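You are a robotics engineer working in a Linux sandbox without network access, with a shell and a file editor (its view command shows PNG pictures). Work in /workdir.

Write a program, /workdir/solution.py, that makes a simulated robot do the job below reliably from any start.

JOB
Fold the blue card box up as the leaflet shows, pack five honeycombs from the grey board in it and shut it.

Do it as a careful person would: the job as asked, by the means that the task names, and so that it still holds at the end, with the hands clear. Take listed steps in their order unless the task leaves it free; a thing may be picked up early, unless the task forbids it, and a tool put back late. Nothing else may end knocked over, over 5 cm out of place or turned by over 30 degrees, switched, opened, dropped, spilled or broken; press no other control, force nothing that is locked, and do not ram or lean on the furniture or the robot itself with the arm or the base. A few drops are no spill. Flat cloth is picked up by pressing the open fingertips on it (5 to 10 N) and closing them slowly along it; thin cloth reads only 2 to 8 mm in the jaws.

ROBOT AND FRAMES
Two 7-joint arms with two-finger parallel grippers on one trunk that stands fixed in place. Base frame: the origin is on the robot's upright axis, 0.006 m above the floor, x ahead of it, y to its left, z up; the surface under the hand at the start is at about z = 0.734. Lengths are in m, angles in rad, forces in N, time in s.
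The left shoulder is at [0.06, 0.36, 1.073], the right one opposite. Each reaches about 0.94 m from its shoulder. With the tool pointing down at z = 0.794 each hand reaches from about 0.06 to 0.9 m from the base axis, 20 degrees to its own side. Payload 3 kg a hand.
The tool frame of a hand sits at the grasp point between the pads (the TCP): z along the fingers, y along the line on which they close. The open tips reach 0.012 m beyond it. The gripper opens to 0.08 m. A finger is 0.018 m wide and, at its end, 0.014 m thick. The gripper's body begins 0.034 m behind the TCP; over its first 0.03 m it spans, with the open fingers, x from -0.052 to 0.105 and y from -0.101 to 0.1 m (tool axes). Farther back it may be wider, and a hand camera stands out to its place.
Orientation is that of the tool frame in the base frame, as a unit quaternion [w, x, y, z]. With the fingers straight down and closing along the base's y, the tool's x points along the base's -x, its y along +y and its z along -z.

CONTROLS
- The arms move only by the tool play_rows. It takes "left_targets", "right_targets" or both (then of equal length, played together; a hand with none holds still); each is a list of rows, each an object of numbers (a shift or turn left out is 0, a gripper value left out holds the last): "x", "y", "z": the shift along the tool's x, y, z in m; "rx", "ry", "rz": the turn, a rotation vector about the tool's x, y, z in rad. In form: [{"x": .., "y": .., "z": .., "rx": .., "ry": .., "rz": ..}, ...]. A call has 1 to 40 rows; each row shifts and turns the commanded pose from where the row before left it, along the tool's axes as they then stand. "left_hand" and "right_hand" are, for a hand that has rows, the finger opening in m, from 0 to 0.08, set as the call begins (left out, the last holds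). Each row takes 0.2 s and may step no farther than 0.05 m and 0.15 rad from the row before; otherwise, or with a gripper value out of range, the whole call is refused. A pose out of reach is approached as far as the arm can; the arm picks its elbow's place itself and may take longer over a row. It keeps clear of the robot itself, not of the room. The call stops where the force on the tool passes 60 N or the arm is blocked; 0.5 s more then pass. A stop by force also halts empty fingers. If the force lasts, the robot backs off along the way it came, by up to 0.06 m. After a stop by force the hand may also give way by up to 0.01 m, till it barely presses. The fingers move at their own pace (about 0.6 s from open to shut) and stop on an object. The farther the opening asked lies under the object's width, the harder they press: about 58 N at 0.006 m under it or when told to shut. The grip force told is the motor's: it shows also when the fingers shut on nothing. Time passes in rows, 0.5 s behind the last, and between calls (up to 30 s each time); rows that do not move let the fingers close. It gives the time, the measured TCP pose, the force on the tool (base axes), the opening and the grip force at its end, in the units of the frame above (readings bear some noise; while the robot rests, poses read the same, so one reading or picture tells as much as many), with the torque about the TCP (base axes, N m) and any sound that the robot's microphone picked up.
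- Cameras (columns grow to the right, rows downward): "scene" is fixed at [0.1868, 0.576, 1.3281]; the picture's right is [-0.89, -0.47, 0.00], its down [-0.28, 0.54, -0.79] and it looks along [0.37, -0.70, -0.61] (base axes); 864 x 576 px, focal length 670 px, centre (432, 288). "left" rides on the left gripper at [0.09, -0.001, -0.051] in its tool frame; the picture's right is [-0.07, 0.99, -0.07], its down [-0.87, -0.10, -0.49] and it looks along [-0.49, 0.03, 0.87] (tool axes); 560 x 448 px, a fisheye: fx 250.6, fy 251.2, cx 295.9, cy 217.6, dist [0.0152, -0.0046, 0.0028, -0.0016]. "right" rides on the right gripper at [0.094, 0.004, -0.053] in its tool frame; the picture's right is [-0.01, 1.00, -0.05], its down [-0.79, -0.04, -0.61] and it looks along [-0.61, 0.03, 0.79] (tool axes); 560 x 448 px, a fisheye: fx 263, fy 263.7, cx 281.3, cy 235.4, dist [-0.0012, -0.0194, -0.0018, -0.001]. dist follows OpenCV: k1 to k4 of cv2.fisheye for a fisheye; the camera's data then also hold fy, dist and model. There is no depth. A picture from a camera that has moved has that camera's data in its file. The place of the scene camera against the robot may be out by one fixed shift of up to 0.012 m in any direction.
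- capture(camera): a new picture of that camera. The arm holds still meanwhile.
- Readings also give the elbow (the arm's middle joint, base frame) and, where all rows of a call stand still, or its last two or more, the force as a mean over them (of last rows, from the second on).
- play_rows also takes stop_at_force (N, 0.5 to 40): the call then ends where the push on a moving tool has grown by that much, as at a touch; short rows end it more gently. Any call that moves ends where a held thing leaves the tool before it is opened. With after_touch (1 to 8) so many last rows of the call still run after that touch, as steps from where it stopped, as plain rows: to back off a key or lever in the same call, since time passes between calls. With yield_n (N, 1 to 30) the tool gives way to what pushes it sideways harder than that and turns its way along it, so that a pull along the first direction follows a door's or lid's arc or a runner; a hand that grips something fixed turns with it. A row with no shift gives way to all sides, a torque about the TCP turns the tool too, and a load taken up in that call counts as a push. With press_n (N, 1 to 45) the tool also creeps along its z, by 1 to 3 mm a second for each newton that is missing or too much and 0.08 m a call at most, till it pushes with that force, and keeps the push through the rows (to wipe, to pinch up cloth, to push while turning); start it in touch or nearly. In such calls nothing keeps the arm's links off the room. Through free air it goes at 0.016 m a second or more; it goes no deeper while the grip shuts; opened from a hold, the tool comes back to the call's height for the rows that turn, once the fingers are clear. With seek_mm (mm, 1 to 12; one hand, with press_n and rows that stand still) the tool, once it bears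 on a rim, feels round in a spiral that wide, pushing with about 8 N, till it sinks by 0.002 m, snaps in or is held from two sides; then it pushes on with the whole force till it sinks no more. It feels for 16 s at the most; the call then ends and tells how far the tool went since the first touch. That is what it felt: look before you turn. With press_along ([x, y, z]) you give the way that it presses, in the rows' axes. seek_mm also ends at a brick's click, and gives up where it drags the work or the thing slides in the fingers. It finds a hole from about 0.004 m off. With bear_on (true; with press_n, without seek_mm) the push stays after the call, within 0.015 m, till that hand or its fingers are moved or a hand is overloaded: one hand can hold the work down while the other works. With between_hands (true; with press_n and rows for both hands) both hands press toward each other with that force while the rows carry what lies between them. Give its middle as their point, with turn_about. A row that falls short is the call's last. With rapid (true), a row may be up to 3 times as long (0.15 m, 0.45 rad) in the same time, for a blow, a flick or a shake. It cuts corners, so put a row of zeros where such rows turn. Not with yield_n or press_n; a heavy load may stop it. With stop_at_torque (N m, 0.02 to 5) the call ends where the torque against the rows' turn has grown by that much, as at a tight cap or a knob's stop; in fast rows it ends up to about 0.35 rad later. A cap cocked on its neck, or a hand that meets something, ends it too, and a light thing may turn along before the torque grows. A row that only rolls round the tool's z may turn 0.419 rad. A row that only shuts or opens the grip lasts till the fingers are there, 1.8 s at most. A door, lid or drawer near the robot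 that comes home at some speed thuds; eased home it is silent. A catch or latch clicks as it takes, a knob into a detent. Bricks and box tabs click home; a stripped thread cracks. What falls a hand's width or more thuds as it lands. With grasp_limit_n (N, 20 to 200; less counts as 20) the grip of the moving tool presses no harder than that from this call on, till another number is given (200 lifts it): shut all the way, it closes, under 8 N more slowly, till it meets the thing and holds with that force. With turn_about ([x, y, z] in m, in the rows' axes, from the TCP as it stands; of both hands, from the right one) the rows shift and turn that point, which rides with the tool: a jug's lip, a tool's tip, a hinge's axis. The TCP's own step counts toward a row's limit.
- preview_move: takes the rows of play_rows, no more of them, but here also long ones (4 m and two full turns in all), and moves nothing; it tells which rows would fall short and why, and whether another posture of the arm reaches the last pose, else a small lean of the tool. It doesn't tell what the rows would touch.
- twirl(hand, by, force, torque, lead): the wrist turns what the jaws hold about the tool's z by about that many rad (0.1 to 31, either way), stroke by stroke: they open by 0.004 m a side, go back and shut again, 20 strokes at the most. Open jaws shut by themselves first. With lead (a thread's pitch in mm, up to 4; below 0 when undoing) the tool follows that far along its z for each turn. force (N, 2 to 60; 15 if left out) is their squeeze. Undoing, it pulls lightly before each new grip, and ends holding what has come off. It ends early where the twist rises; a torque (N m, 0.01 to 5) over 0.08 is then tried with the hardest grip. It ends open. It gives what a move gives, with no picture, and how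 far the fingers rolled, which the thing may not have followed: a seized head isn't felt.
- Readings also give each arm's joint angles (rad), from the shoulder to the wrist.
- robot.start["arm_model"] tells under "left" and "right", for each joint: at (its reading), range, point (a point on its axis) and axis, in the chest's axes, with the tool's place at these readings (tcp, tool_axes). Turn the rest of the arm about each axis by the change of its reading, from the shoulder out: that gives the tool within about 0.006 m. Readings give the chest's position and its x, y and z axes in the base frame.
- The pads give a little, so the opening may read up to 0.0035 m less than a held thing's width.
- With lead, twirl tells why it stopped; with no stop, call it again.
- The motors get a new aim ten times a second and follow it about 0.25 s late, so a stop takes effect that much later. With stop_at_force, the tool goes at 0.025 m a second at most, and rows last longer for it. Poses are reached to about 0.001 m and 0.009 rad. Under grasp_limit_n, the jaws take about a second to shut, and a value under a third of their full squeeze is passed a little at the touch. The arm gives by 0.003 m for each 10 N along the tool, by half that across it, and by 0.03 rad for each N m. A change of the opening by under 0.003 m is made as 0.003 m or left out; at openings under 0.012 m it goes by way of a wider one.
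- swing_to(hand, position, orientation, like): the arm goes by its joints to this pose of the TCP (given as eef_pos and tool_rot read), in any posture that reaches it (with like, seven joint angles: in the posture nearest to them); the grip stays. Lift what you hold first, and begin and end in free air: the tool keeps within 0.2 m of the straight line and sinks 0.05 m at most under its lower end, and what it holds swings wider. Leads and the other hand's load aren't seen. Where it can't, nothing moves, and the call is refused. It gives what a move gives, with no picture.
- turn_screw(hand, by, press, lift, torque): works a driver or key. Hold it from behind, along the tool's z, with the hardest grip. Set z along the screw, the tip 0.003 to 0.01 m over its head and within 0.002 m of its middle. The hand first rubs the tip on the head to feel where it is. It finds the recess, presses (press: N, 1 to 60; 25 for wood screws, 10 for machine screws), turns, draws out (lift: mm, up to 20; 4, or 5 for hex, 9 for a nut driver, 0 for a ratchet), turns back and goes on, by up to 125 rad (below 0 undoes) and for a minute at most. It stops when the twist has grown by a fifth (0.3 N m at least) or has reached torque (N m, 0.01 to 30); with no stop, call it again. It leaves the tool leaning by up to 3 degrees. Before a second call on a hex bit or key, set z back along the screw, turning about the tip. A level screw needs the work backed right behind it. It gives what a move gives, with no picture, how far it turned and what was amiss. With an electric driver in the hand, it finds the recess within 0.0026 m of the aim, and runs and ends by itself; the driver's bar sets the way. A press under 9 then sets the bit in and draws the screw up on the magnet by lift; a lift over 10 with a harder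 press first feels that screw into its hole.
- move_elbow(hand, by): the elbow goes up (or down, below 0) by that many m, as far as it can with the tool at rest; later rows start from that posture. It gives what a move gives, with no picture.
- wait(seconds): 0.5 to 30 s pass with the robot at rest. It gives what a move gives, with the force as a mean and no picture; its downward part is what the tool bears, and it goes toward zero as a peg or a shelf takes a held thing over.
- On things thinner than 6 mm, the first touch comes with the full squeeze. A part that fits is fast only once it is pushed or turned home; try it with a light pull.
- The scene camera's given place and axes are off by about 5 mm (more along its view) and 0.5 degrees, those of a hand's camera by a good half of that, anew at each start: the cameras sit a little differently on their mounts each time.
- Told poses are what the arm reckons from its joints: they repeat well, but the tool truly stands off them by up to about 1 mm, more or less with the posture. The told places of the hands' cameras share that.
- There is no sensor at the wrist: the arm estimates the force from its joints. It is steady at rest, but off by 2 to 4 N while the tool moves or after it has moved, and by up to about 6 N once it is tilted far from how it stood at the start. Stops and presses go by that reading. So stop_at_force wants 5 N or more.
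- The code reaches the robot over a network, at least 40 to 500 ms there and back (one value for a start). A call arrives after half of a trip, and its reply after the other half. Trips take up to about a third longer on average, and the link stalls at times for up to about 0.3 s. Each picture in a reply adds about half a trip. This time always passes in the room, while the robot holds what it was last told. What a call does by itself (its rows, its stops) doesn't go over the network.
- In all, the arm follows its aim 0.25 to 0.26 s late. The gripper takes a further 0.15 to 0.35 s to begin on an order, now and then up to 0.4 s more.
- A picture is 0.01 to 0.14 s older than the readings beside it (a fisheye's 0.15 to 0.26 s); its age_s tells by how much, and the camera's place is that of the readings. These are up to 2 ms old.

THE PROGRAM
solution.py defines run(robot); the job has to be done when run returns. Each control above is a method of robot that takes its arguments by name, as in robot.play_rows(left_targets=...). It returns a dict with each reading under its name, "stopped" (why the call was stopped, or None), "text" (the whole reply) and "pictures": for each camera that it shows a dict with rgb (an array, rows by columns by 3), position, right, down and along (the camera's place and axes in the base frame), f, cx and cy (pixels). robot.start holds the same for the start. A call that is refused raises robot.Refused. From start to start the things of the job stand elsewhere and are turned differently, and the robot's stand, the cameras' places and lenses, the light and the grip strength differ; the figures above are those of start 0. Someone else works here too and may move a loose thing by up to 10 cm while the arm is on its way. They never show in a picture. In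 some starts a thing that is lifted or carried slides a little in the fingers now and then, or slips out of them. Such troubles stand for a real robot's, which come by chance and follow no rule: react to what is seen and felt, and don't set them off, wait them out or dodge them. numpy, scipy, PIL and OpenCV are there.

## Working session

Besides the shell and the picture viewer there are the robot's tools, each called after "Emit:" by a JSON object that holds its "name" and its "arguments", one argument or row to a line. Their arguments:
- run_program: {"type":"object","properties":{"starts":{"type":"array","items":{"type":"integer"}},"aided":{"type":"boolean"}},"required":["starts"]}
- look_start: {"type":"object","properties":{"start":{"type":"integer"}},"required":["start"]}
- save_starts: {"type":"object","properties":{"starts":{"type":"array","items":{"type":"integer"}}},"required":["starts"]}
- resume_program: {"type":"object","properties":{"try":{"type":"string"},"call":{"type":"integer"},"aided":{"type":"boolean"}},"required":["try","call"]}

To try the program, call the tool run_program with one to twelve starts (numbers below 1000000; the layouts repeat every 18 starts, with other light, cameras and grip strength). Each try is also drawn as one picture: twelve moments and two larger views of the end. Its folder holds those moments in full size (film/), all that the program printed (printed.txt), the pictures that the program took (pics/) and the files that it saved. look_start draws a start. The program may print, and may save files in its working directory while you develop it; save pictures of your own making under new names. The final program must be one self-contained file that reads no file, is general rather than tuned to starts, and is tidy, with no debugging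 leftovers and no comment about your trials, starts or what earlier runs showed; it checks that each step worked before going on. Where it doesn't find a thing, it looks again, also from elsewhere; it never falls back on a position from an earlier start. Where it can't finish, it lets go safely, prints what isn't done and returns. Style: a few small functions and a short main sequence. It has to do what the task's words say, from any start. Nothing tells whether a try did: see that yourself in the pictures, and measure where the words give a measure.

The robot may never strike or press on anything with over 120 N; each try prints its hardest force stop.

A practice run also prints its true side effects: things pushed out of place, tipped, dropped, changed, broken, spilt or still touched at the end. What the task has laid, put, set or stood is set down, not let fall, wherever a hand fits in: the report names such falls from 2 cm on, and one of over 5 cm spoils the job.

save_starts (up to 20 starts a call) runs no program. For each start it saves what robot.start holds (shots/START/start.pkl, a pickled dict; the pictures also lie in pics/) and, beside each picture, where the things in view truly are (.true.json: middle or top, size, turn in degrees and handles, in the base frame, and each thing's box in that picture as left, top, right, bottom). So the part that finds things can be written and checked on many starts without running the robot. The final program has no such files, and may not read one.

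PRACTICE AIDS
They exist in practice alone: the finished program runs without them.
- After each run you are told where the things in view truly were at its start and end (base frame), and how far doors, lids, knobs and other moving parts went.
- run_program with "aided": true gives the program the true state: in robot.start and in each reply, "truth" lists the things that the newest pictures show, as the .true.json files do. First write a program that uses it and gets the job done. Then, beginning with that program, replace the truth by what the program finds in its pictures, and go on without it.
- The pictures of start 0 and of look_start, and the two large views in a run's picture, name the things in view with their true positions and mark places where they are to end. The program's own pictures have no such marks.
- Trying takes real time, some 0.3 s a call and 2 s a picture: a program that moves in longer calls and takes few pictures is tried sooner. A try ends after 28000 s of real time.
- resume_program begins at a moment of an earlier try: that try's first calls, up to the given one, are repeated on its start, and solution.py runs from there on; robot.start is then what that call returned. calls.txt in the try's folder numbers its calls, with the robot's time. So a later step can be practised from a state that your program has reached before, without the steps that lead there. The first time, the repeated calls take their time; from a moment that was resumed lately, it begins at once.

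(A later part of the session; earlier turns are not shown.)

```bash
cd /workdir && sed -n 1,520p solution.py
```

```text
"""Fold the blue card box, pack five honeycombs into it and shut it.

Lengths are in mm, angles in degrees, and poses are 4x4 matrices. The box frame lies on the
table under the middle of the box's floor, with u to the right, v toward the lid and z up.
"""
import re
from contextlib import suppress
from itertools import product

import cv2
import numpy as np
from scipy import ndimage
from scipy.optimize import least_squares
from scipy.spatial.transform import Rotation

LEFT, RIGHT = HANDS = "left", "right"
SIGN = {LEFT: -1, RIGHT: 1}
SHOULDER = {LEFT: np.array([60, 360, 1073]), RIGHT: np.array([60, -360, 1073])}
ELBOW_OUT = [-0.8, 1.2, 1.3, 2.3, -1.45, 1.15, -0.2]  # a posture that keeps the wrists apart
TIP, HEEL = (0, 0, 12), (-9, 0, 12)  # fingertips: their middle, their edge opposite the camera
EYE = (92, 0, -52)  # the hand camera's place on the tool
BULGES = np.array([(105, 0, -41), (0, 100, -34), (0, -100, -34)])  # the hand's outermost points
TABLE = 738  # the rough height of the table, till it has been felt
LYING = 28  # a honeycomb is wider than this from flat to flat, and thinner from face to face
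Z = np.array([0, 0, 1.0])


class Stuck(Exception):
    """A step can't be completed."""


# ---------------------------------------------------------------- poses

def heading(angle):
    return np.array([np.cos(np.radians(angle)), np.sin(np.radians(angle)), 0])


def turn(axis, angle):
    return Rotation.from_rotvec(np.radians(angle) * np.asarray(axis, float)).as_matrix()


def pose(place, rotation=np.eye(3), point=(0, 0, 0)):
    """The pose with this rotation that puts its own point at the place."""
    matrix = np.eye(4)
    matrix[:3, :3], matrix[:3, 3] = rotation, place - rotation @ point
    return matrix


def level(x, y, z, yaw):
    return pose([x, y, z], turn(Z, yaw))


def tool(place, camera, lean=0, toward=None, point=TIP):
    """A hand pointing down with its camera at a heading, leaning toward it or another heading."""
    down = np.column_stack([heading(camera), heading(camera - 90), -Z])
    axis = heading(90 + (camera if toward is None else toward))
    return pose(place, turn(axis, lean) @ down, point)


def carry(frames, points):
    """Points given in a frame, or in each of many frames, in the outer frame."""
    return points @ np.swapaxes(frames[..., :3, :3], -1, -2) + frames[..., None, :3, 3]


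def between(a, b):
    """Shift and rotation vector (rad) from pose a to pose b, along a's axes."""
    step = np.linalg.inv(a) @ b
    return step[:3, 3], Rotation.from_matrix(step[:3, :3]).as_rotvec()


def blend(a, b, share):
    shift, spin = between(a, b)
    return a @ pose(shift * share, Rotation.from_rotvec(spin * share).as_matrix())


def slack(hand, poses):
    """How far the wrist stays inside the shell that the arm reaches with ease."""
    span = np.linalg.norm(poses[..., :3, 3] - 207 * poses[..., :3, 2] - SHOULDER[hand], axis=-1)
    return np.minimum(span - 350, 775 - span)


# ---------------------------------------------------------------- the card

def blank():
    """Panels of the flat blank: parent, point on the crease, heading away from it, outline."""
    def both(*half):
        return [*half, *((-u, v) for u, v in half[::-1])]

    panels = {
        "floor": (None, (0, 76.5), 270, both((81.5, -76.5), (81.5, 76.5))),
        "front": ("floor", (0, -76.5), 270, both((83, -121.7), (83, -76.5))),
        "top": ("front", (0, -121.7), 270, both((79.5, -128.4), (79.5, -121.7))),
        "inner": ("top", (0, -128.4), 270, both((29, -171.3), (29, -174), (62, -174),
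                                                (62, -171.3), (76.5, -171.3), (79, -128.4))),
        "back": ("floor", (0, 76.5), 90, both((81, 76.5), (81, 121.5))),
        "lid": ("back", (0, 121.5), 90, both((77.2, 121.5), (77.2, 264.5))),
        "flap": ("lid", (0, 264.5), 90, both((73, 264.5), (60.5, 302)))}
    pairs = {
        "side": ("floor", (81.5, 0), 0,
                 [(81.5, -73.3), (126.5, -73.3), (126.5, 73.3), (81.5, 73.3)]),
        "back ear": ("{} side", (100, 73.3), 90,
                     [(83, 73.3), (125.3, 73.3), (125.3, 107), (115.5, 124.5), (83, 124.5)]),
        "front ear": ("{} side", (100, -73.3), 270,
                      [(83, -132.5), (115.5, -132.5), (125.3, -112), (125.3, -73.3), (83, -73.3)]),
        "wing": ("lid", (77.2, 0), 0, [(77.2, 126), (87, 131), (96, 139), (105, 151),
                                       (114.5, 170), (114.5, 245), (77.2, 258)])}
    for (name, (parent, (u, v), away, outline)), (side, s) in product(pairs.items(), SIGN.items()):
        panels[f"{side} {name}"] = (parent.format(side), (s * u, v), 90 + s * (away - 90),
                                    [(s * a, b) for a, b in outline[::s]])
    return panels


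PANELS = blank()
TRAY = {name: 90 for name in PANELS if re.search("side|ear|front|top|inner", name)}


def outlines(folds, spacing=6):
    """For each panel, points along its edge and their outward normals, with creases at these angles."""
    frames = {None: np.eye(4)}
    for name, (parent, crease, away, outline) in PANELS.items():
        hinge, bend = np.r_[crease, 1.5], turn(heading(away - 90), folds.get(name, 0))
        frames[name] = frame = frames[parent] @ pose(hinge, bend, hinge)
        face = 2.3 if frame[2, 2] > 0.99 else 0
        corners, marks = carry(frame, np.insert(np.array(outline, float), 2, face, axis=1)), []
        for corner, side in zip(corners, np.roll(corners, -1, 0) - corners):
            length = np.linalg.norm(side)
            count, normal = int(length / spacing + 0.51), np.cross(side, frame[:3, 2]) / length
            marks += [(corner + side * (i + 0.5) / count, normal) for i in range(count)]
        yield np.array(marks)


def edges(folds, spacing=6):
    return np.vstack(list(outlines(folds, spacing))).swapaxes(0, 1)


# ---------------------------------------------------------------- seeing

def colours(rgb, tints):
    """Three layers: card (+1) against table (-1), surely one of these two, and honeycomb.

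    The tints of card and table are gathered in a list, from a camera's first three pictures.
    """
    smooth = cv2.GaussianBlur(np.float32(rgb), (0, 0), 1) + 3
    chroma = np.log(smooth[..., ::2] / smooth[..., 1:2])
    if len(tints) < 3:
        lit = chroma[smooth[..., 1] >= min(35, np.median(smooth[..., 1]))]
        tints.append([np.median(lit[hue >= np.percentile(hue, rank)], axis=0)
                      for hue, rank in ((lit @ [-1, 1], 98), (lit @ [-1, -1], 80))])
    card, table = np.median(tints, axis=0)
    card = [min(card[0], table[0]), max(card[1], table[1] + 0.35)]
    wax = (chroma[..., 0] > -0.1) & (chroma[..., 1] < table[1] - 0.22) & (smooth[..., 0] > 35)
    share = np.maximum(chroma @ np.linalg.pinv([card, table]), 0)
    share[wax | (smooth[..., 1] < 15) | (share.sum(2) < 0.45)] = 0
    clear = share.any(2) & (chroma @ [1, 0.4] < 0.65 * table @ [1, 0.4]) | (share[..., 0] > 0.5)
    return np.float32([np.clip(share @ [2.5, -2.5], -1, 1), clear, wax])


class View:
    """A hand camera's picture that can be asked what it shows at points of the room."""

    def __init__(self, name, picture, mounts, tints):
        self.name, self.lens, self.mounts = name, picture, mounts
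        self.eye = np.array(picture["position"]) * 1000
        self.axes = np.array([picture["right"], picture["down"], picture["along"]]).T
        self.card, self.clear, self.wax = colours(picture["rgb"], tints[name])

    def pixels(self, points):
        error, lens = self.mounts[self.name], self.lens
        rays = ((points - self.eye) @ self.axes - error[:3]) @ turn(error[3:], 0.1)
        radius = np.hypot(rays[..., 0], rays[..., 1]) + 1e-9
        angle = np.arctan2(radius, np.maximum(rays[..., 2], 1e-3))
        bent = angle * np.polyval([*lens["dist"][::-1], 1], angle ** 2)
        row = lens["cy"] + lens["fy"] * rays[..., 1] * bent / radius
        column = lens["cx"] + lens["f"] * rays[..., 0] * bent / radius
        return np.array([row, column])

    def shows(self, layer, points):
        return ndimage.map_coordinates(layer, self.pixels(points), order=1)

    def covers(self, frame, folds):
        """The pixels of card, less those of table, that a box in this state would cover."""
        shadow = np.zeros(self.card.shape, np.uint8)
        for marks in outlines(folds):
            cv2.fillPoly(shadow, [np.int32(self.pixels(carry(frame, marks[:, 0]))[::-1].T.copy())], 1)
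        return self.card[shadow > 0].sum()


def match(views, frames, folds, reach, spacing=6):
    """How many mm of the box's outline the views confirm, less those that they refute."""
    points, normals = edges(folds, spacing)
    total = 0
    for view in views:
        inner, outer = (view.shows(view.card, carry(frames, points + d * normals))
                        for d in (-reach, reach))
        total += ((inner > 0.5) & (outer < -0.5)).sum(-1) - (inner < -0.5).sum(-1)
    return total * spacing


def search(views, folds, middle, span, yaws):
    """The box's rough place (x, y, z, yaw), tried on a grid about a guess of the card's middle."""
    steps = np.arange(-span, span + 1, 12)
    places = [np.r_[middle + [dx, dy, 0] - 65 * heading(yaw + 90), yaw]
              for yaw, dx, dy in product(yaws, steps, steps)]
    frames = np.array([level(*place) for place in places])
    return places[np.argmax(match(views, frames, folds, 10, 20))]


def refine(views, folds, place, cameras=(), height=False):
    """Fit the box's place to the card's edges; also its height or cameras' mounts, if asked."""
    (points, normals), free = edges(folds), np.array([1, 1, height, 1])
    # A creased back wall creeps, so its angle is fitted too, in the height's stead.
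    sway = edges({name: angle + (name == "back") for name, angle in folds.items()})[0] - points

    def profiles(values, reach):
        views[0].mounts.update(zip(cameras, values[4:].reshape(-1, 6)))
        strips = normals[:, None] * np.linspace(-reach, reach, 9)[:, None]
        strips = carry(level(*place + free * values[:4]), strips + (points + values[2] * sway)[:, None])
        return np.vstack([view.shows(view.card, strips) for view in views])

    def misfit(values, reach, good):
        return np.r_[profiles(values, reach)[good].mean(1) * reach, values * 0.3]

    def slopes(values, *args):
        return np.transpose([misfit(values + d, *args) - misfit(values - d, *args)
                             for d in np.eye(len(values)) * 0.1]) / 0.2

    values = np.zeros(4 + 6 * len(cameras))
    for reach in 16, 9, 5:
        across = profiles(values, reach)
        good = (across[:, 0] > 0.5) & (across[:, -1] < -0.5)
        values = least_squares(misfit, values, slopes, loss="soft_l1", max_nfev=12, ftol=1e-3,
                               args=(reach, good)).x
    profiles(values, 5)
    return place + free * values[:4]


class Table:
    """A map of the table: its rim, the things on it and the middle of the blank."""
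    CELL, CORNER = 5, np.array([100, -700])

    def __init__(self, views, z):
        flat = self.CORNER + self.CELL * np.moveaxis(np.mgrid[:200, :300], 0, -1)
        grid = np.insert(flat * 1.0, 2, z, axis=-1)
        seen = np.array([view.shows(view.card, grid) for view in views])
        blue = ndimage.gaussian_filter((seen > 0.5).any(0) * 1.0, 110 / self.CELL)
        self.middle = grid.reshape(-1, 3)[blue.argmax()]
        clear = [view.shows(view.clear, grid) > 0.5 for view in views]
        clear = self.patches(ndimage.binary_closing(np.any(clear, axis=0)), 5, 200000)
        if not clear.any():
            raise Stuck("the table isn't in view")
        hull = cv2.convexHull(cv2.findNonZero(np.uint8(clear)))
        top = cv2.fillConvexPoly(np.zeros(clear.shape), hull, 1) > 0
        things = self.patches(top & ~clear, 3, 12000)
        wax = np.mean([view.shows(view.wax, grid + 28 * Z) for view in views], axis=0)
        spots = ndimage.white_tophat(wax * things, 13)
        self.board = grid.reshape(-1, 3)[ndimage.gaussian_filter(spots, 60 / self.CELL).argmax()]
        tall = things & (np.linalg.norm(grid - self.board, axis=-1) > 200)
        self.rim, self.room, self.headroom = map(self.depth, (top, ~things, ~tall))

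    def depth(self, mask):
        inward, outward = map(ndimage.distance_transform_edt, (mask, ~mask))
        return (inward - outward) * self.CELL

    def patches(self, mask, thinnest, area):
        labels, _ = ndimage.label(ndimage.binary_opening(mask, iterations=thinnest))
        return (labels > 0) & (np.bincount(labels.ravel())[labels] * self.CELL ** 2 > area)

    def least(self, layer, points):
        """The smallest distance, in the layer rim, room or headroom, of each set of points."""
        cells = np.moveaxis((points[..., :2] - self.CORNER) / self.CELL, -1, 0)
        return ndimage.map_coordinates(layer, cells, order=1, mode="nearest").min(-1)


def honeycombs(view, frame, middle, span=170):
    """Middle, heading of a flat and width of each honeycomb whose top is on a level with a point.

    One that lies shows an amber hexagon; one that stands on its edge, a bar under LYING wide.
    """
    def square(half):
        return np.insert(np.moveaxis(np.mgrid[-half:half + 1, -half:half + 1], 0, -1), 2, 0, axis=-1)

    grid = middle + square(span)
    red, green, blue = (view.shows(layer, carry(frame, grid))
                        for layer in cv2.split(np.float32(view.lens["rgb"])))
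    amber = 1.5 * np.log(red + 20) - 0.5 * np.log(blue + 20)
    slope = np.array(np.gradient(ndimage.gaussian_filter(amber, 1.2)))
    slope /= np.hypot(*slope) + 0.012
    inflow = -np.gradient(slope[0], axis=0) - np.gradient(slope[1], axis=1)
    shapes = [*product(range(0, 60, 4), range(LYING, 45, 2)),
              *product(range(0, 180, 5), range(16, LYING, 2))]
    scores, found = [], []
    for flat, width in shapes:
        spans = {0: width, 60: width, 120: width} if width >= LYING else {0: width, 90: 39}
        shape = np.min([size / 2 + 0.5 - abs(square(27) @ heading(flat + a))
                        for a, size in spans.items()], axis=0).clip(0, 1)
        scores.append(cv2.filter2D(inflow, -1, shape / np.hypot(*np.gradient(shape)).sum()))
    red, green, blue = (ndimage.uniform_filter(layer, 15) for layer in (red, green, blue))
    best = np.max(scores, axis=0) * (red > 0.88 * green) * ((blue < 0.57 * red) | (red > 200))
    while best.max() > 0.7:
        i, j = np.unravel_index(best.argmax(), best.shape)
        found.append((grid[i, j] * [1, 1, 0], *shapes[np.argmax([score[i, j] for score in scores])]))
        best[np.linalg.norm(grid - grid[i, j], axis=-1) < 27] = 0
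    return found


# ---------------------------------------------------------------- the robot

class Bot:
    """The robot and what it knows of the box. Its moves are given in the box frame."""

    def __init__(self, robot):
        self.robot, self.told = robot, robot.start
        self.mounts = {hand: np.zeros(6) for hand in HANDS}
        self.tints = {hand: [] for hand in HANDS}
        self.place, self.folds, self.table = np.zeros(4), {}, None
        self.aims, self.holds, self.pin, self.heard = {}, {}, None, ""
        self.settle(*HANDS)

    @property
    def frame(self):
        return level(*self.place)

    def local(self, poses):
        return np.linalg.inv(self.frame) @ poses

    def moved(self, frame):
        self.place = np.r_[frame[:3, 3], self.place[3] + np.degrees(between(self.frame, frame)[1][2])]

    def measured(self, hand):
        rotation = Rotation.from_quat(np.roll(self.told[f"{hand}_tool_rot"], -1))
        return pose(np.array(self.told[f"{hand}_eef_pos"]) * 1000, rotation.as_matrix())

    def tip(self, hand, point=TIP):
        return carry(self.local(self.measured(hand)), np.array(point))[0]

    def width(self, hand):
        return self.told[f"{hand}_width"] * 1000

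    def settle(self, *hands):
        self.aims.update({hand: self.measured(hand) for hand in hands})

    def play(self, paths, step, width=None, **options):
        """Lead hands through poses by step mm a row. Returns why they stopped short, if they did."""
        marks = list(zip(*([self.aims[hand], *self.frame @ np.reshape(path, (-1, 4, 4))]
                           for hand, path in paths.items())))
        rows = []
        for starts, ends in zip(marks, marks[1:]):
            count = 1 + int(max(max(np.linalg.norm(shift) / step, np.linalg.norm(spin) / 0.14)
                                for shift, spin in map(between, starts, ends)))
            rows += [[blend(a, b, (i + 1) / count) for a, b in zip(starts, ends)]
                     for i in range(count)]
        for first in range(0, len(rows), 40):
            orders = {f"{hand}_hand": float(width) / 1000 for hand in paths if width is not None}
            for hand, poses in zip(paths, zip(*rows[first:first + 40])):
                orders[f"{hand}_targets"] = [
                    dict(zip(("x", "y", "z", "rx", "ry", "rz"), np.r_[shift / 1000, spin].tolist()))
                    for shift, spin in map(between, (self.aims[hand], *poses), poses)]
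                self.aims[hand] = poses[-1]
            self.told = self.robot.play_rows(**orders, **options)
            self.heard += self.told.get("heard", "")
            trouble = self.told["stopped"] or next((k for k in self.told if "out of reach" in k), "")
            if trouble:
                self.settle(*paths)
                if "passed its limit" in trouble:
                    self.settle(*HANDS)
                    raise Stuck(trouble)
                slipped = re.search(r"row (\d+).*held thing left", trouble)
                if not slipped:
                    return trouble
                rest = self.local(np.swapaxes(rows[first + int(slipped[1]) - 1:], 0, 1))
                return self.play(dict(zip(paths, rest)), step, width, **options)

    def move(self, hand, path, step=30, width=None, **options):
        trouble = self.play({hand: path}, step, width, **options)
        if trouble:
            raise Stuck(trouble)

    def ease(self, hand, path, step=5, width=None, limit=35):
        """A slow move that gives up where it meets more than limit N."""
        self.move(hand, path, step, width, stop_at_force=limit)

    def shifted(self, hand, by):
        return pose(by) @ self.local(self.aims[hand])

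    def touch(self, hand, lowest=-8, force=6):
        """Go down till the fingertips bear on something, and return its height."""
        if not self.play({hand: self.shifted(hand, (lowest - self.tip(hand)[2]) * Z)}, 3,
                         stop_at_force=force):
            raise Stuck(f"the {hand} hand found nothing under it")
        return self.tip(hand)[2]

    def wait(self, seconds):
        self.told = self.robot.wait(seconds=seconds)

    def swing(self, hand, target):
        quaternion = np.roll(Rotation.from_matrix(target[:3, :3]).as_quat(), 1)
        self.told = self.robot.swing_to(hand=hand, position=(target[:3, 3] / 1000).tolist(),
                                        orientation=quaternion.tolist(), like=ELBOW_OUT)
        self.settle(hand)

    def press(self, hand, force, seconds):
        """Push down, slanting toward the shoulder since the arm gives outward. Returns the way back."""
        back = (SHOULDER[hand] - self.aims[hand][:3, 3]) * [1, 1, 0]
        way = self.aims[hand][:3, :3].T @ (0.29 * back / np.linalg.norm(back) - 0.96 * Z)
        self.move(hand, [self.shifted(hand, 0 * Z)] * 5 * seconds, press_n=force,
                  bear_on=True, press_along=way.tolist())
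        self.settle(hand)
        return pose(-way * force / 2.2)

    def relax(self, hand, back):
        self.move(hand, self.local(self.aims[hand] @ back), 6)
        self.settle(hand)

    def hold(self, pin):
        """Pin the card to the table."""
        hand, grip, force, width = pin
        self.move(hand, [pose(90 * Z) @ grip, pose(60 * Z) @ grip], width=width)
        if self.touch(hand) > 12:
            raise Stuck(f"the {hand} hand came down on a wall")
        self.holds[hand], self.pin = self.press(hand, force, 1), pin

    def release(self):
        self.pin, self.folds["floor"] = None, 0
        while self.holds:
            self.relax(*self.holds.popitem())
        self.rise()

    def set_free(self, hand):
        """Open the grip on a thing that stands. Wax clings, so the fingers slide down off it."""
        height, width = self.tip(hand)[2], self.width(hand)
        self.move(hand, [self.shifted(hand, 0 * Z)] * 4, width=width + 6)
        for force in 15, 30:
            if self.touch(hand, force=force) < height - 2.5:
                break
        self.move(hand, [self.shifted(hand, z * Z) for z in [3] * 4 + [60]], 15, width + 12)

    def let_go(self):
        """Set down what a hand carries, loosen the grips and get clear."""
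        for hand in HANDS:
            grips = self.told[f"{hand}_gripper_force"] > 10 and hand not in self.holds
            if grips and 12 < self.width(hand) < 60:
                self.touch(hand)
                self.set_free(hand)
            elif grips and 1 < self.width(hand) < 60:
                self.play({hand: [self.shifted(hand, Z)] * 4}, 3, self.width(hand) + 14)
        self.release()

    def rise(self):
        """Lift the hands that hold nothing down clear of the box, and name them."""
        free = [hand for hand in (RIGHT, LEFT) if hand not in self.holds]
        for hand in free:
            if self.tip(hand)[2] < 110:
                self.play({hand: self.shifted(hand, (120 - self.tip(hand)[2]) * Z)}, 40)
        return free

    def withdraw(self, left=235):
        """Take the free hands out to their sides, from where they overlook the box."""
        x, y, z = np.clip(self.place[0], 480, 600), np.clip(self.place[1], -60, 260), self.place[2]
        free = self.rise()
        for hand in free:
            post = tool([x, y + (left if hand == LEFT else -175), z + 190], 180 + 70 * SIGN[hand])
            there = np.allclose(post, self.aims[hand], atol=9)
            if not there and self.play({hand: self.local(post)}, 40):
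                self.swing(hand, post)
        return free

    def see(self, *cameras):
        return [View(name, self.robot.capture(camera=name)["pictures"][name], self.mounts, self.tints)
                for name in cameras]

    def look(self):
        """Find the box anew, also where it has been moved, and return the views."""
        views = self.see(*self.withdraw())
        middle, yaw = self.place[:3] + 65 * heading(self.place[3] + 90), self.place[3]
        rough = search(views, self.folds, middle, 120, yaw + np.arange(-20, 21, 5))
        places = [refine(views, self.folds, place) for place in (self.place, rough)]
        frames = np.array([level(*place) for place in places])
        edge = match(views, frames, self.folds, 6)
        area = [sum(view.covers(frame, self.folds) for view in views) for frame in frames]
        self.place = places[int(edge[1] > edge[0] + 200 and area[1] > area[0])]
        return views

    def unmoved(self, tolerance):
        """Whether the box is seen where it was; with a hand on it, too little shows for more."""
        known = self.place
        self.look()
        seen, self.place = self.place, known
        return np.linalg.norm((seen - known) * [1, 1, 0, 2]) < tolerance


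def survey(bot):
    """Map the table and find the blank, with pictures from more places till it is found."""
    earlier = [View(hand, bot.robot.start["pictures"][hand], bot.mounts, bot.tints) for hand in HANDS]
    for x, y in (480, 100), (600, 0), (450, 200):
        for hand in HANDS:
            bot.swing(hand, tool([x, y - 290 * SIGN[hand], TABLE + 280], 180))
        views = bot.see(*HANDS)
        rough = search(views, {}, Table(views, TABLE).middle, 84, range(-220, 140, 5))
        bot.place = refine(views, {}, rough, height=True)
        if match(views, bot.frame, {}, 12) > 1000:
            views += bot.look()
            bot.table = Table(earlier + views, bot.place[2])
            bot.place = refine(views, {}, bot.place, HANDS)
            return True
        earlier += views
    raise Stuck("the flat box isn't in view")


def calibrate(bot):
    """Feel the table's height, and learn the cameras' mounts from views of the flat blank."""
    secure(bot, FOR_TRAY)
    views, heights = [], []
    for hand, s in SIGN.items():
        bot.move(hand, tool([20 * s, -20 * s, 25], 225 + 90 * s), width=0)
        heights.append(bot.touch(hand, -20) - 3)
        for camera, height in (-65, 130), (0, 200), (55, 130):
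            bot.move(hand, tool([20 * s, 40 - 60 * s, height], 220 + (90 + camera) * s), 40, 80)
            views += bot.see(hand)
        bot.withdraw()
    bot.place[2] += np.mean(heights)
```

```bash
cd /workdir && sed -n 520,915p solution.py
```

```text
    bot.place[2] += np.mean(heights)
    views += bot.see(*HANDS)
    bot.place = refine(views, {}, bot.place, HANDS)
    return match(views[-2:], bot.frame, {}, 4) > 600


# ---------------------------------------------------------------- sliding the box

NOTCHES = (88, -146.5, 315), (114, 139.5, 24), (82, 272, 45)  # u, v and the heading out


def best_place(bot, station, near):
    """Where the box has room and both arms can do a station's work; its own place if that will do."""
    places = np.array([bot.place, *product(range(420, 661, 10), range(-40, 321, 10),
                                           [bot.place[2]], station["yaws"])])
    frames, table = np.array([level(*place) for place in places]), bot.table
    fingers, palms = (carry(frames, np.insert(station[k], 2, 0, axis=1)) for k in ("fingers", "palms"))
    margins = [table.least(table.rim, fingers), table.least(table.room, fingers) - 10,
               table.least(table.headroom, palms) + 5,
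               table.least(table.room, carry(frames, edges(station["folds"], 30)[0])) - 10]
    margins += [slack(hand, frames @ tool([u, v, 0], 0)) for hand, u, v in station["wrists"]]
    detour = np.linalg.norm((places - station["ideal"]) * [1, 1, 0, 8], axis=1)
    scores = np.minimum(np.min(margins, axis=0), 20) - 0.05 * detour
    best = places[scores.argmax()]
    off = np.linalg.norm((best - bot.place) * [1, 1, 0, 4])
    return bot.place if off < (40 if scores[0] > scores.max() - 12 else near) else best


def best_route(bot, goal):
    """Frames on a way to the goal that is bowed so as to keep the card off other things."""
    shares, table = np.linspace(0, 1, 41)[:, None], bot.table
    bows = np.array(list(product(range(-120, 121, 20), range(-120, 121, 20), [0], [0])))
    straight = bot.place + shares * (goal - bot.place) * [1, 1, 0, 1]
    routes = np.array([[level(*place) for place in straight + np.sin(np.pi * shares) * bow]
                       for bow in bows])
    card = carry(routes, edges(bot.folds, 20)[0])
    wants = [2 * (30 - table.least(table.room, card)), -0.3 * table.least(table.rim, card)]
    wants += [-slack(hand, pose([0, 45 - 85 * s, 0]) @ routes @ tool(0 * Z, 0))
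              for hand, s in SIGN.items()]
    return routes[np.argmin((np.maximum(wants, 0) ** 2).sum((0, 2)) + 0.1 * (bows ** 2).sum(1))]


def best_notches(bot, route):
    """A notch of the blank and its way out for each hand, and how far they can follow the route."""
    choices, table = [], bot.table
    for s, (one, other) in product((-1, 1), ((0, 1), (1, 0), (1, 1), (0, 2), (2, 0))):
        notches, margins, worth = {}, [], 0.5 if 2 in (one, other) else 1
        for hand, side, (u, v, out) in (LEFT, -s, NOTCHES[one]), (RIGHT, s, NOTCHES[other]):
            notches[hand] = tool([side * u, v, 0.7], 90 - 90 * side), heading(out) * [side, 1, 1]
            path = route @ notches[hand][0]
            headroom = table.least(table.headroom, carry(path, BULGES))
            margins += [slack(hand, path) + 10, 4 * table.least(table.rim, path[:, None, :3, 3]),
                        100 + 200 * path[:, :3, 0] @ heading(180 + 100 * SIGN[hand]),
                        headroom - min(headroom[0] - 10, 0)]
            worth *= 1 if table.least(table.room, path[:1, :3, 3]) > 35 else 0.1
        across = route @ (notches[LEFT][0] - notches[RIGHT][0])[:, 3]
        margin = np.min(margins + [across[:, 1] - 130], axis=0)
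        count = np.argmin(np.r_[margin > 0, False])
        if count > 1:
            choices.append((count * worth, margin[:count].min(), notches, route[:count]))
    if not choices:
        raise Stuck("the box lies out of reach")
    return max(choices, key=lambda choice: choice[:2])[2:]


def slide(bot, route):
    """Lead the flat blank along between fingertips that skim the table in two of its notches."""
    notches, route = best_notches(bot, route)
    for hand, (grip, out) in notches.items():
        bot.move(hand, [pose(9 * out + z * Z) @ grip for z in (100, 55)], width=0)
    heights = [bot.touch(hand, -25) for hand in HANDS]
    if np.ptp(heights) < 2.5:
        grips = {hand: pose(z * Z) @ notches[hand][0] for hand, z in zip(HANDS, heights)}
        bot.play({hand: bot.local(route) @ grips[hand] for hand in HANDS}, 6, stop_at_force=25)
        bot.moved(bot.aims[RIGHT] @ np.linalg.inv(notches[RIGHT][0]))
    bot.play({hand: [bot.shifted(hand, 8 * out + z * Z) for z in (2, 30)]
              for hand, (_, out) in notches.items()}, 10)


def drag(bot, route):
    """Lead the box along by a side wall: the right one, unless the left is needed for reach."""
    grips = [tool([81.5 * SIGN[side], -40, 25], 270) for side in (RIGHT, LEFT)
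             if bot.folds.get(f"{side} side", 0) > 60]
    grip = max(grips, key=lambda grip: min(*slack(RIGHT, route @ grip), 20))
    bot.move(RIGHT, [pose(z * Z) @ grip for z in (80, 35)], width=40)
    bot.ease(RIGHT, grip, limit=8)
    bot.move(RIGHT, [grip] * 5, width=0)
    if not 1 < bot.width(RIGHT) < 6:
        raise Stuck("the side wall isn't between the fingers")
    bot.move(RIGHT, bot.local(route[::2]) @ grip, 12)
    bot.moved(route[-1])
    bot.move(RIGHT, [grip] * 5 + [pose(40 * Z) @ grip], width=22)


def secure(bot, station, hold=None):
    """See that the box lies at a station and, where a hold is given, is pinned down by it."""
    for attempt in range(12):
        if hold and hold is bot.pin and bot.unmoved(8 + attempt):
            return
        bot.release()
        bot.look()
        goal = best_place(bot, station, 12 + 2 * attempt)
        if goal is not bot.place:
            (drag if bot.folds.get("right side", 0) > 60 else slide)(bot, best_route(bot, goal))
        elif not hold:
            return
        else:
            bot.hold(hold)
            if hold is ON_LID or hold is ON_LID_ASIDE:  # these tip the tray up by the back wall's bend
                bot.folds["floor"] = bot.folds.get("back", 0)
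    raise Stuck("the box can't be brought to a place to work at")


# ---------------------------------------------------------------- folding

def feel_edge(bot, hand, edge, out, width=0):
    """Set a fingertip on the table against the card's edge; return the offset from its pose."""
    outside = pose(9 * out) @ edge
    bot.move(hand, [pose(90 * Z) @ outside, pose(45 * Z) @ outside], width=width)
    bot.ease(hand, pose(8 * Z) @ outside, limit=8)
    offset = bot.touch(hand) * Z
    if offset[2] > 2.2:
        raise Stuck("the finger came down on the card, not beside it")
    for depth in range(2, 15, 3):
        bot.move(hand, pose(offset - depth * out) @ edge, 3)
        beyond = (bot.tip(hand, 0 * Z) - edge[:3, 3]) @ out
        if beyond + depth > 2:
            return offset + beyond * out
    return offset  # the edge is off the table already


def crease(bot, hand, name, root, angle, cameras, seconds=7):
    """Lift a panel by its edge and bend it to an angle; it springs back by about 40 %."""
    away, outline = PANELS[name][2:]
    out, root, first = heading(away), np.r_[root, 0.0], int(bot.folds.get(name, 0)) - 10
    depth = max((outline - root[:2]) @ out[:2])
    flank = np.array([0, 14 * np.sign(heading(cameras[0] + 90) @ out), 12])
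    pusher = flank if cameras[0] == cameras[1] else np.array(HEEL)

    def arc(a, bite=4.5 if first < 10 else 7.5):
        share, radius = np.interp(a, [65, 105], [0, 1]), depth - np.interp(a, [50, 85], [bite, 9])
        return tool(root + radius * heading(a) @ [out, Z, Z], np.interp(share, [0, 1], cameras),
                    np.interp(a, [10, 50], [0, 14]), away, flank + share * (pusher - flank))

    if first < 10:
        first, root = 0, root + feel_edge(bot, hand, arc(0, 0), out)
    else:
        bot.move(hand, [pose(20 * out + z * Z) @ arc(first) for z in (70, 35)], width=0)
        bot.ease(hand, pose(20 * out) @ arc(first), limit=8)
    bot.ease(hand, [arc(a) for a in range(angle, first - 1, -5)][::-1])
    bot.wait(seconds)
    bot.move(hand, [arc(a) for a in range(angle, 59, -15)] + [pose(15 * out + 50 * Z) @ arc(60)], 12)


def fold_side(bot, hand):
    s = SIGN[hand]
    crease(bot, hand, f"{hand} side", (81.5 * s, -45 * s), 150, (-90 * s, 90 - 90 * s))


def fold_ears(bot, hand):
    """Sweep the two ears at this hand's end of the box in with the pads of the open fingers."""
    end = -SIGN[hand]
    for s in -end, end:
        def push(u, v, z=11):
            return tool([s * (u - 38), end * v, z], 90 * end, 10, point=HEEL)

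        bot.move(hand, [push(122, 105, 95), push(122, 105, 60)], width=76)
        bot.ease(hand, push(122, 105), limit=8)
        sweep = [push(*[84, 73.3] + 46 * heading(90 + a)[:2]) for a in range(-30, 91, 10)]
        bot.ease(hand, sweep + [push(38, 45)] * 15, limit=25)
        bot.move(hand, [push(38, 100), push(38, 105, 70)], 15)


def fold_back_ears(bot):
    """These must end clear of the back wall's crease, so each is also squeezed toward its side."""
    fold_ears(bot, LEFT)
    for s in 1, -1:
        def astride(u, v, z=10):
            return tool([s * u, v, z], 90, 10, point=HEEL)

        bot.move(LEFT, [astride(78, 105, 70), astride(78, 105, 30)], width=42)
        bot.ease(LEFT, [astride(78, 105), astride(78, 42)], limit=20)
        bot.move(LEFT, [astride(74, 42)] * 35, 1, width=20)
        bot.play({LEFT: astride(74, 95)}, 8, 25)
        bot.move(LEFT, [astride(74, 95), astride(74, 100, 70)], 15)


def fold_front(bot):
    """Raise the front wall, crease its top onto the ears, and tuck the inner wall in behind them."""
    flank, pad = (0, -30.5, 12), (0, -16.5, 12)

    def hand(v, z, lean, point, tilt=10):
        return pose([24, v, z] + offset, turn([0, 1, 0], tilt) @ tool(Z, 0, lean, 270)[:3, :3], point)

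    def lift(a, bite=0):
        v, z, _ = heading(a) * (np.interp(a, [0, 15, 65, 92], [91.5, 92, 91, 84]) - bite)
        share = np.interp(a, [5, 50], [0, 1])
        return hand(-76.5 - v, z, 20 * share, flank, 10 * share)

    def roll(a):
        v, z, _ = heading(a) * np.interp(a, [0, 90], [43, 36])
        return hand(v - 73, z + 48, 20, flank)

    def astride(*widths):
        for width in widths:
            bot.move(RIGHT, [hand(-78, min(43, 60 - width / 2), 30, (0, width / 2, 12))] * 2, 5, width)

    offset = 0 * Z
    if "inner" in bot.folds:  # creased already, but sprung open
        bot.move(RIGHT, [hand(-125, z, 30, flank) for z in (130, 80)], width=33)
        bot.ease(RIGHT, [hand(v, 55.5, 30, flank) for v in (-125, -60)])
        astride(33)
    else:
        offset = feel_edge(bot, RIGHT, lift(0, -3.3), heading(270), 33)
        bot.move(RIGHT, [lift(0), lift(10), lift(5), lift(3, -9), lift(0, -9), lift(0)], 3)
        bot.ease(RIGHT, [lift(a) for a in range(5, 91, 5)] + [roll(a) for a in range(75, 29, -15)])
        astride(33, 26, 20, 14)
        bot.move(RIGHT, hand(-83, 49, 10, TIP), 3, 22)
        bot.relax(RIGHT, bot.press(RIGHT, 35, 7))
        if bot.tip(RIGHT)[2] < 12:
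            raise Stuck("the front wall slipped off the finger")
        bot.folds.update(top=88, inner=92)
        astride(22, 33)
    tuck = (-54, 58, 25), (-50, 42, 20), (-49, 31, 10), (-48.5, 23, 0), (-48.5, 14, 0)
    bot.ease(RIGHT, [hand(*mark, pad) for mark in tuck] + [hand(-49.5, 4, 0, pad, 0)], 2, limit=30)
    latch(bot, offset)


def latch(bot, offset):
    """Pinch the inner wall's foot over the slots, draw it down into them, and feel if it stays."""
    def pad(v, z):
        return tool([24, v, z] + offset, 0, point=(0, -10.5, 12))

    for width, v, z, rows in (27, -66, 5, 2), (20, -70, 6, 2), (0, -73.5, 8, 30):
        bot.move(RIGHT, [tool([24, v, z] + offset, 0)] * rows, width=width)
    for push in 0, 2, 4:
        for v, z, step in (-77 - push, 15, 1.5), (-77 - push, 4 - push, 0.6), (-63, 7, 2):
            bot.play({RIGHT: pad(v, z)}, step, 21)
        if bot.heard.count("click") > 1:
            break
    bot.move(RIGHT, [pad(-62, 12), pad(-62, 65)], 10)
    bot.move(RIGHT, [tool([24, -66, 65] + offset, 0)] * 4, width=0)
    bot.touch(RIGHT, 30, 25)
    bot.folds.update(TRAY)


def fold_wing(bot, side):
    crease(bot, LEFT, f"{side} wing", (77.2 * SIGN[side], 236), 155, (90, 90))


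def tilt_flap(bot):
    """Lift the flap just so far that the lid can be taken by it."""
    crease(bot, LEFT, "flap", (0, 264.5), 65, (180, 180), 2)


def fold_flap(bot):
    crease(bot, LEFT, "flap", (0, 264.5), 155, (180, 90))


def fold_back(bot, lean, last):
    """Draw the lid up by its flap, which bends the back wall's crease only; let go at angle last."""
    def arc(a, radius=189.5):
        v, z, _ = radius * heading(a)
        return tool([50, 76.5 + v, 1.5 + z], 180, lean + 0.3 * a, 270, (0, 0, 19 - lean / 3))

    over = pose([0, -0.8 * lean, 0]) @ arc(0, 188)
    bot.move(LEFT, [pose(90 * Z) @ over, pose(45 * Z) @ over], width=50 + lean)
    bot.ease(LEFT, over, limit=8)
    bot.move(LEFT, arc(0, 188), 4)
    bot.move(LEFT, [arc(0, 188)] * 5, width=0)
    if not 1 < bot.width(LEFT) < 6:
        raise Stuck("the flap isn't between the fingers")
    bot.move(LEFT, [arc(a) for a in range(2, 87, 4)], 8)
    bot.wait(6 if last else 0.5)
    bot.move(LEFT, [arc(a) for a in range(last, 86, 6)][::-1], 20)
    bot.move(LEFT, [arc(last)] * 4, width=50 + lean)
    bot.move(LEFT, [pose([0, 15 - last / 2, 45]) @ arc(last), tool([0, 200, 230], 180)], 15)


# ---------------------------------------------------------------- packing and shutting

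SLOTS = np.array([(0, 6, 0), (-29, 42, 0), (29, 42, 0), (-29, -30, 0), (29, -30, 0)], float)


def peer(bot, spot, height, in_tray=False):
    """The honeycombs in or else outside the tray that the right hand sees from above a spot."""
    spot = spot + (21 if in_tray else 36) * Z
    posts = [tool(spot + height * Z, camera, -15, point=EYE) for camera in range(340, 180, -30)]
    bot.play({RIGHT: max(posts, key=lambda post: min(slack(RIGHT, bot.frame @ post), 25))}, 40)
    bot.settle(RIGHT)
    return [comb for comb in honeycombs(bot.see(RIGHT)[0], bot.frame, spot)
            if (max(abs(comb[0])) <= 85) == in_tray
            and bot.table.least(bot.table.rim, carry(bot.frame, comb[0])) > 0]


def find_loose(bot):
    """Honeycombs outside the tray, sought over the board, then round it and in front of the box."""
    board = carry(bot.local(np.eye(4)), bot.table.board)[0] * [1, 1, 0]
    ring = [board + 110 * heading(a) for a in range(0, 360, 90)]
    for spot in board, board / 2, *ring, 150 * heading(250):
        loose = peer(bot, spot, 200)
        if loose:
            return loose
    raise Stuck("no honeycomb is in view")


def best_grasp(bot, comb, others):
    """The room beside the fingers, the camera's heading and the lean for the best pair of flats."""
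    middle, flat, width = comb
    walls = edges(bot.folds)[0]
    things = [(point, 12) for point in walls[walls[:, 2] > 20]]
    things += [(other, size * 0.55) for other, _, size in others if np.linalg.norm(other - middle) > 15]

    def worth(camera, lean):
        room = min(max(abs((point - middle) @ heading(camera + 90)) - width / 2 - 14,
                       abs((point - middle) @ heading(camera)) - 9) - size for point, size in things)
        reach = slack(RIGHT, bot.frame @ tool(middle + 40 * Z, camera, lean))
        return min(room, 15) + min(reach, 0) / 3 - abs(lean) / 10 - abs(camera - 250) / 100

    first = 160 - bot.place[3]  # the wrist rolls no farther
    cameras = first + (flat - first + np.arange(90, 270, 60 if width >= LYING else 180)) % 180
    return max((worth(*choice), *choice) for choice in product(cameras, (0, -9, -18)))


def move_comb(bot, comb, others, slot):
    """Take a honeycomb by two flats and set it down in a slot, or back if that isn't free."""
    middle, _, width = comb
    room, camera, lean = best_grasp(bot, comb, others)
    bot.move(RIGHT, [tool(middle + z * Z, camera, lean) for z in (90, 58)],
             width=width + np.clip(room, 8, 14))
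    foot = bot.touch(RIGHT)
    if foot > 27:
        raise Stuck("the fingers came down on something")
    grip = tool(middle + (foot + 5) * Z, camera, lean)
    bot.move(RIGHT, grip, 5)
    bot.move(RIGHT, [grip] * 7, width=0, grasp_limit_n=25)
    for spot, facing, floor in (slot, 270, 3), (middle, camera, foot):
        bot.move(RIGHT, [bot.shifted(RIGHT, (62 - bot.tip(RIGHT)[2]) * Z),
                         tool(spot + 62 * Z, facing, lean)], 20)
        if bot.width(RIGHT) < 12:
            raise Stuck("no honeycomb is between the fingers")
        if bot.touch(RIGHT) < floor + 14:
            break
    bot.set_free(RIGHT)


def pack(bot):
    """Look at the tray and fill one more of its slots. Returns whether all five lay well already."""
    bot.release()
    bot.look()
    bot.withdraw(left=340)
    inside = peer(bot, 0 * Z, 170, in_tray=True)
    if sum(max(abs(comb[0] - SLOTS[0])) < 48 for comb in inside) >= 5:
        return True
    astray = [comb for comb in inside if abs(SLOTS - comb[0]).max(1).min() >= 12]
    loose = astray or find_loose(bot)
    spot = max(loose, key=lambda comb: best_grasp(bot, comb, loose + inside))[0]
    taken = [middle for middle, _, _ in inside if middle is not spot]
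    slot = max(SLOTS, key=lambda slot: min([38] + [np.linalg.norm(middle - slot) for middle in taken]))
    near = peer(bot, spot, 140, bool(astray)) or loose
    comb = min(near, key=lambda comb: np.linalg.norm(comb[0] - spot))
    move_comb(bot, comb, near + loose + inside, slot)


def shut(bot):
    """The left palm rolls the lid over; a right finger backs the box, then tucks the flap in."""
    def back(v, z, lean=30):
        return tool([45, v, z], 180, lean, 90, (0, -14, 12))

    def front(v, z, lean=15):
        return tool([100, v, z], 270, lean, point=HEEL)

    creased = bot.folds.get("lid", 0) > 20
    roll = [(150, 30), (85, 30)] if creased else [(170, 80), (110, 85), (85, 70)]
    bot.move(LEFT, [back(340, 200, 5), back(340, 50, 12)], width=0)
    bot.ease(LEFT, back(340, 8, 12), limit=8)
    bot.move(RIGHT, [front(-92, 110), front(-92, 60, 26)], width=80, grasp_limit_n=200)
    bot.ease(RIGHT, [front(-92, 36, 26), front(-79, 36, 26)], limit=10)
    bot.ease(LEFT, [back(305, 8, 12), back(250, 30, 25), *(back(*mark) for mark in roll), back(79, 40),
                    back(79, 39, 21), back(79, 37, 12), back(79, 31, 0)], limit=15)
    bot.move(RIGHT, [front(-105, 36, 26), front(-100, 90)], 15)
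    bot.ease(RIGHT, [front(-78, 90), front(-70, 82), front(-60, 78)], limit=15)
    if bot.play({LEFT: [back(79, 31, -6), back(79, 31, -12)],
                 RIGHT: [front(-62.5, 63), front(-66, 55)]}, 3, stop_at_force=15):
        raise Stuck("the flap doesn't go in behind the front wall")
    bot.move(RIGHT, [front(-100, 60), front(-160, 100)], 15)
    bot.ease(LEFT, back(84, 31, -20), 2, limit=15)
    bot.touch(LEFT, 25)
    bot.wait(12)
    bot.move(LEFT, back(86, 40, -18), 3)
    bot.move(LEFT, [back(90, 48, -10), back(150, 120, 0)], 15)


# ---------------------------------------------------------------- the job

# Stations: where the arms work best, and the points of the box frame that their work needs.
```

```bash
cd /workdir && cat t57.py; python t57.py 078 162 165 174 176; tail -75 runs/078_start165/calls.txt | cut -c1-200
```

```text
"call durations per gap between captures, lined up"
import sys
run=sys.argv[1]
for st in sys.argv[2:]:
    C=[l.split() for l in open(f'runs/{run}_start{st}/calls.txt')];C=[c for c in C if c[0].isdigit()];n=0;o=[]
    for c in C:
        if c[-1]=='capture':
            if n>2:o.append(f'{n}@{c[0]}' if n>4 else str(n))
            n=0
        else:n+=1
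    print(st,*o)
162 11@22 3 4 3 9@59 3 3 11@82 3 3 21@115 3 3 11@138 3 3 29@179 3 8@195 3 9@210 3 3 10@232 3 3 9@253 3 3 9@274 6@284 3 3 10@306 3 12@333 12@354 12@375 12@396 12@417 3 16@443
165 11@22 11@35 3 4 3 9@72 3 3 9@93 3 3 21@126 3 3 5@143 3 11@166 3 3 27@205 3 8@221 3 8@235 4 3 10@258 3 3 9@279 3 3 10@301 6@311 4 3 11@335 8@351 3 11@368 3 11@391 3 10@413 3 12@440 12@461 12@482 12@503 12@524 3 16@550 16@574
174 11@22 11@35 3 4 3 9@72 3 3 9@93 3 3 21@126 3 3 11@149 3 3 30@191 3 8@207 3 9@222 3 3 10@244 3 3 9@265 3 3 9@286 6@296 3 3 10@318 3 12@345 12@366 12@387 12@408 12@429 3 16@455
176 11@22 3 4 3 10@60 3 3 9@81 3 7@96 3 21@123 3 3 11@146 3 3 24@182 3 14@208 3 8@224 3 9@239 3 3 10@261 3 3 8@281 3 3 9@302 6@312 3 3 10@334 3 12@361 12@382 12@403 12@424 12@445 3 16@471 8@487 16@505
505 1275.8 s play_rows
506 1279.1 s play_rows
507 1279.4 s capture
508 1285.6 s play_rows
509 1285.9 s capture
510 1291.5 s play_rows
511 1291.7 s capture
512 1297.8 s play_rows
513 1301.6 s play_rows
514 1302.8 s play_rows
515 1305.8 s play_rows
516 1308.4 s play_rows
517 1313.3 s play_rows
518 1315.1 s play_rows
519 1317.1 s play_rows
520 1319.5 s play_rows
521 1320.7 s play_rows
522 1323.0 s play_rows
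523 1325.2 s play_rows
524 1325.5 s capture
525 1325.9 s capture
526 1329.8 s play_rows
527 1333.2 s play_rows
528 1333.5 s capture
529 1337.5 s play_rows
530 1340.2 s play_rows
531 1342.4 s play_rows
532 1342.7 s capture
533 1343.2 s capture
534 1348.4 s play_rows
535 1351.0 s play_rows
536 1353.1 s play_rows
537 1355.5 s play_rows
538 1364.3 s play_rows
539 1371.3 s play_rows
540 1373.3 s play_rows
541 1376.3 s play_rows
542 1379.2 s play_rows
543 1381.5 s play_rows
544 1382.8 s play_rows
545 1384.1 s play_rows
546 1396.9 s wait
547 1398.5 s play_rows
548 1400.9 s play_rows
549 1401.9 s play_rows
550 1402.2 s capture
551 1402.7 s capture
552 1404.2 s play_rows
553 1406.2 s play_rows
554 1406.5 s capture
555 1407.0 s capture
556 1416.7 s capture
557 1417.2 s capture
558 1422.3 s play_rows
559 1424.9 s play_rows
560 1426.9 s play_rows
561 1429.3 s play_rows
562 1438.1 s play_rows
563 1443.5 s play_rows
564 1445.6 s play_rows
565 1448.6 s play_rows
566 1451.2 s play_rows
567 1453.6 s play_rows
568 1455.0 s play_rows
569 1456.3 s play_rows
570 1469.1 s wait
571 1470.7 s play_rows
572 1473.1 s play_rows
573 1474.1 s play_rows
574 1474.4 s capture
575 1474.8 s capture
576 1476.4 s play_rows
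577 1478.3 s play_rows
578 1478.7 s capture
579 1479.1 s capture
```

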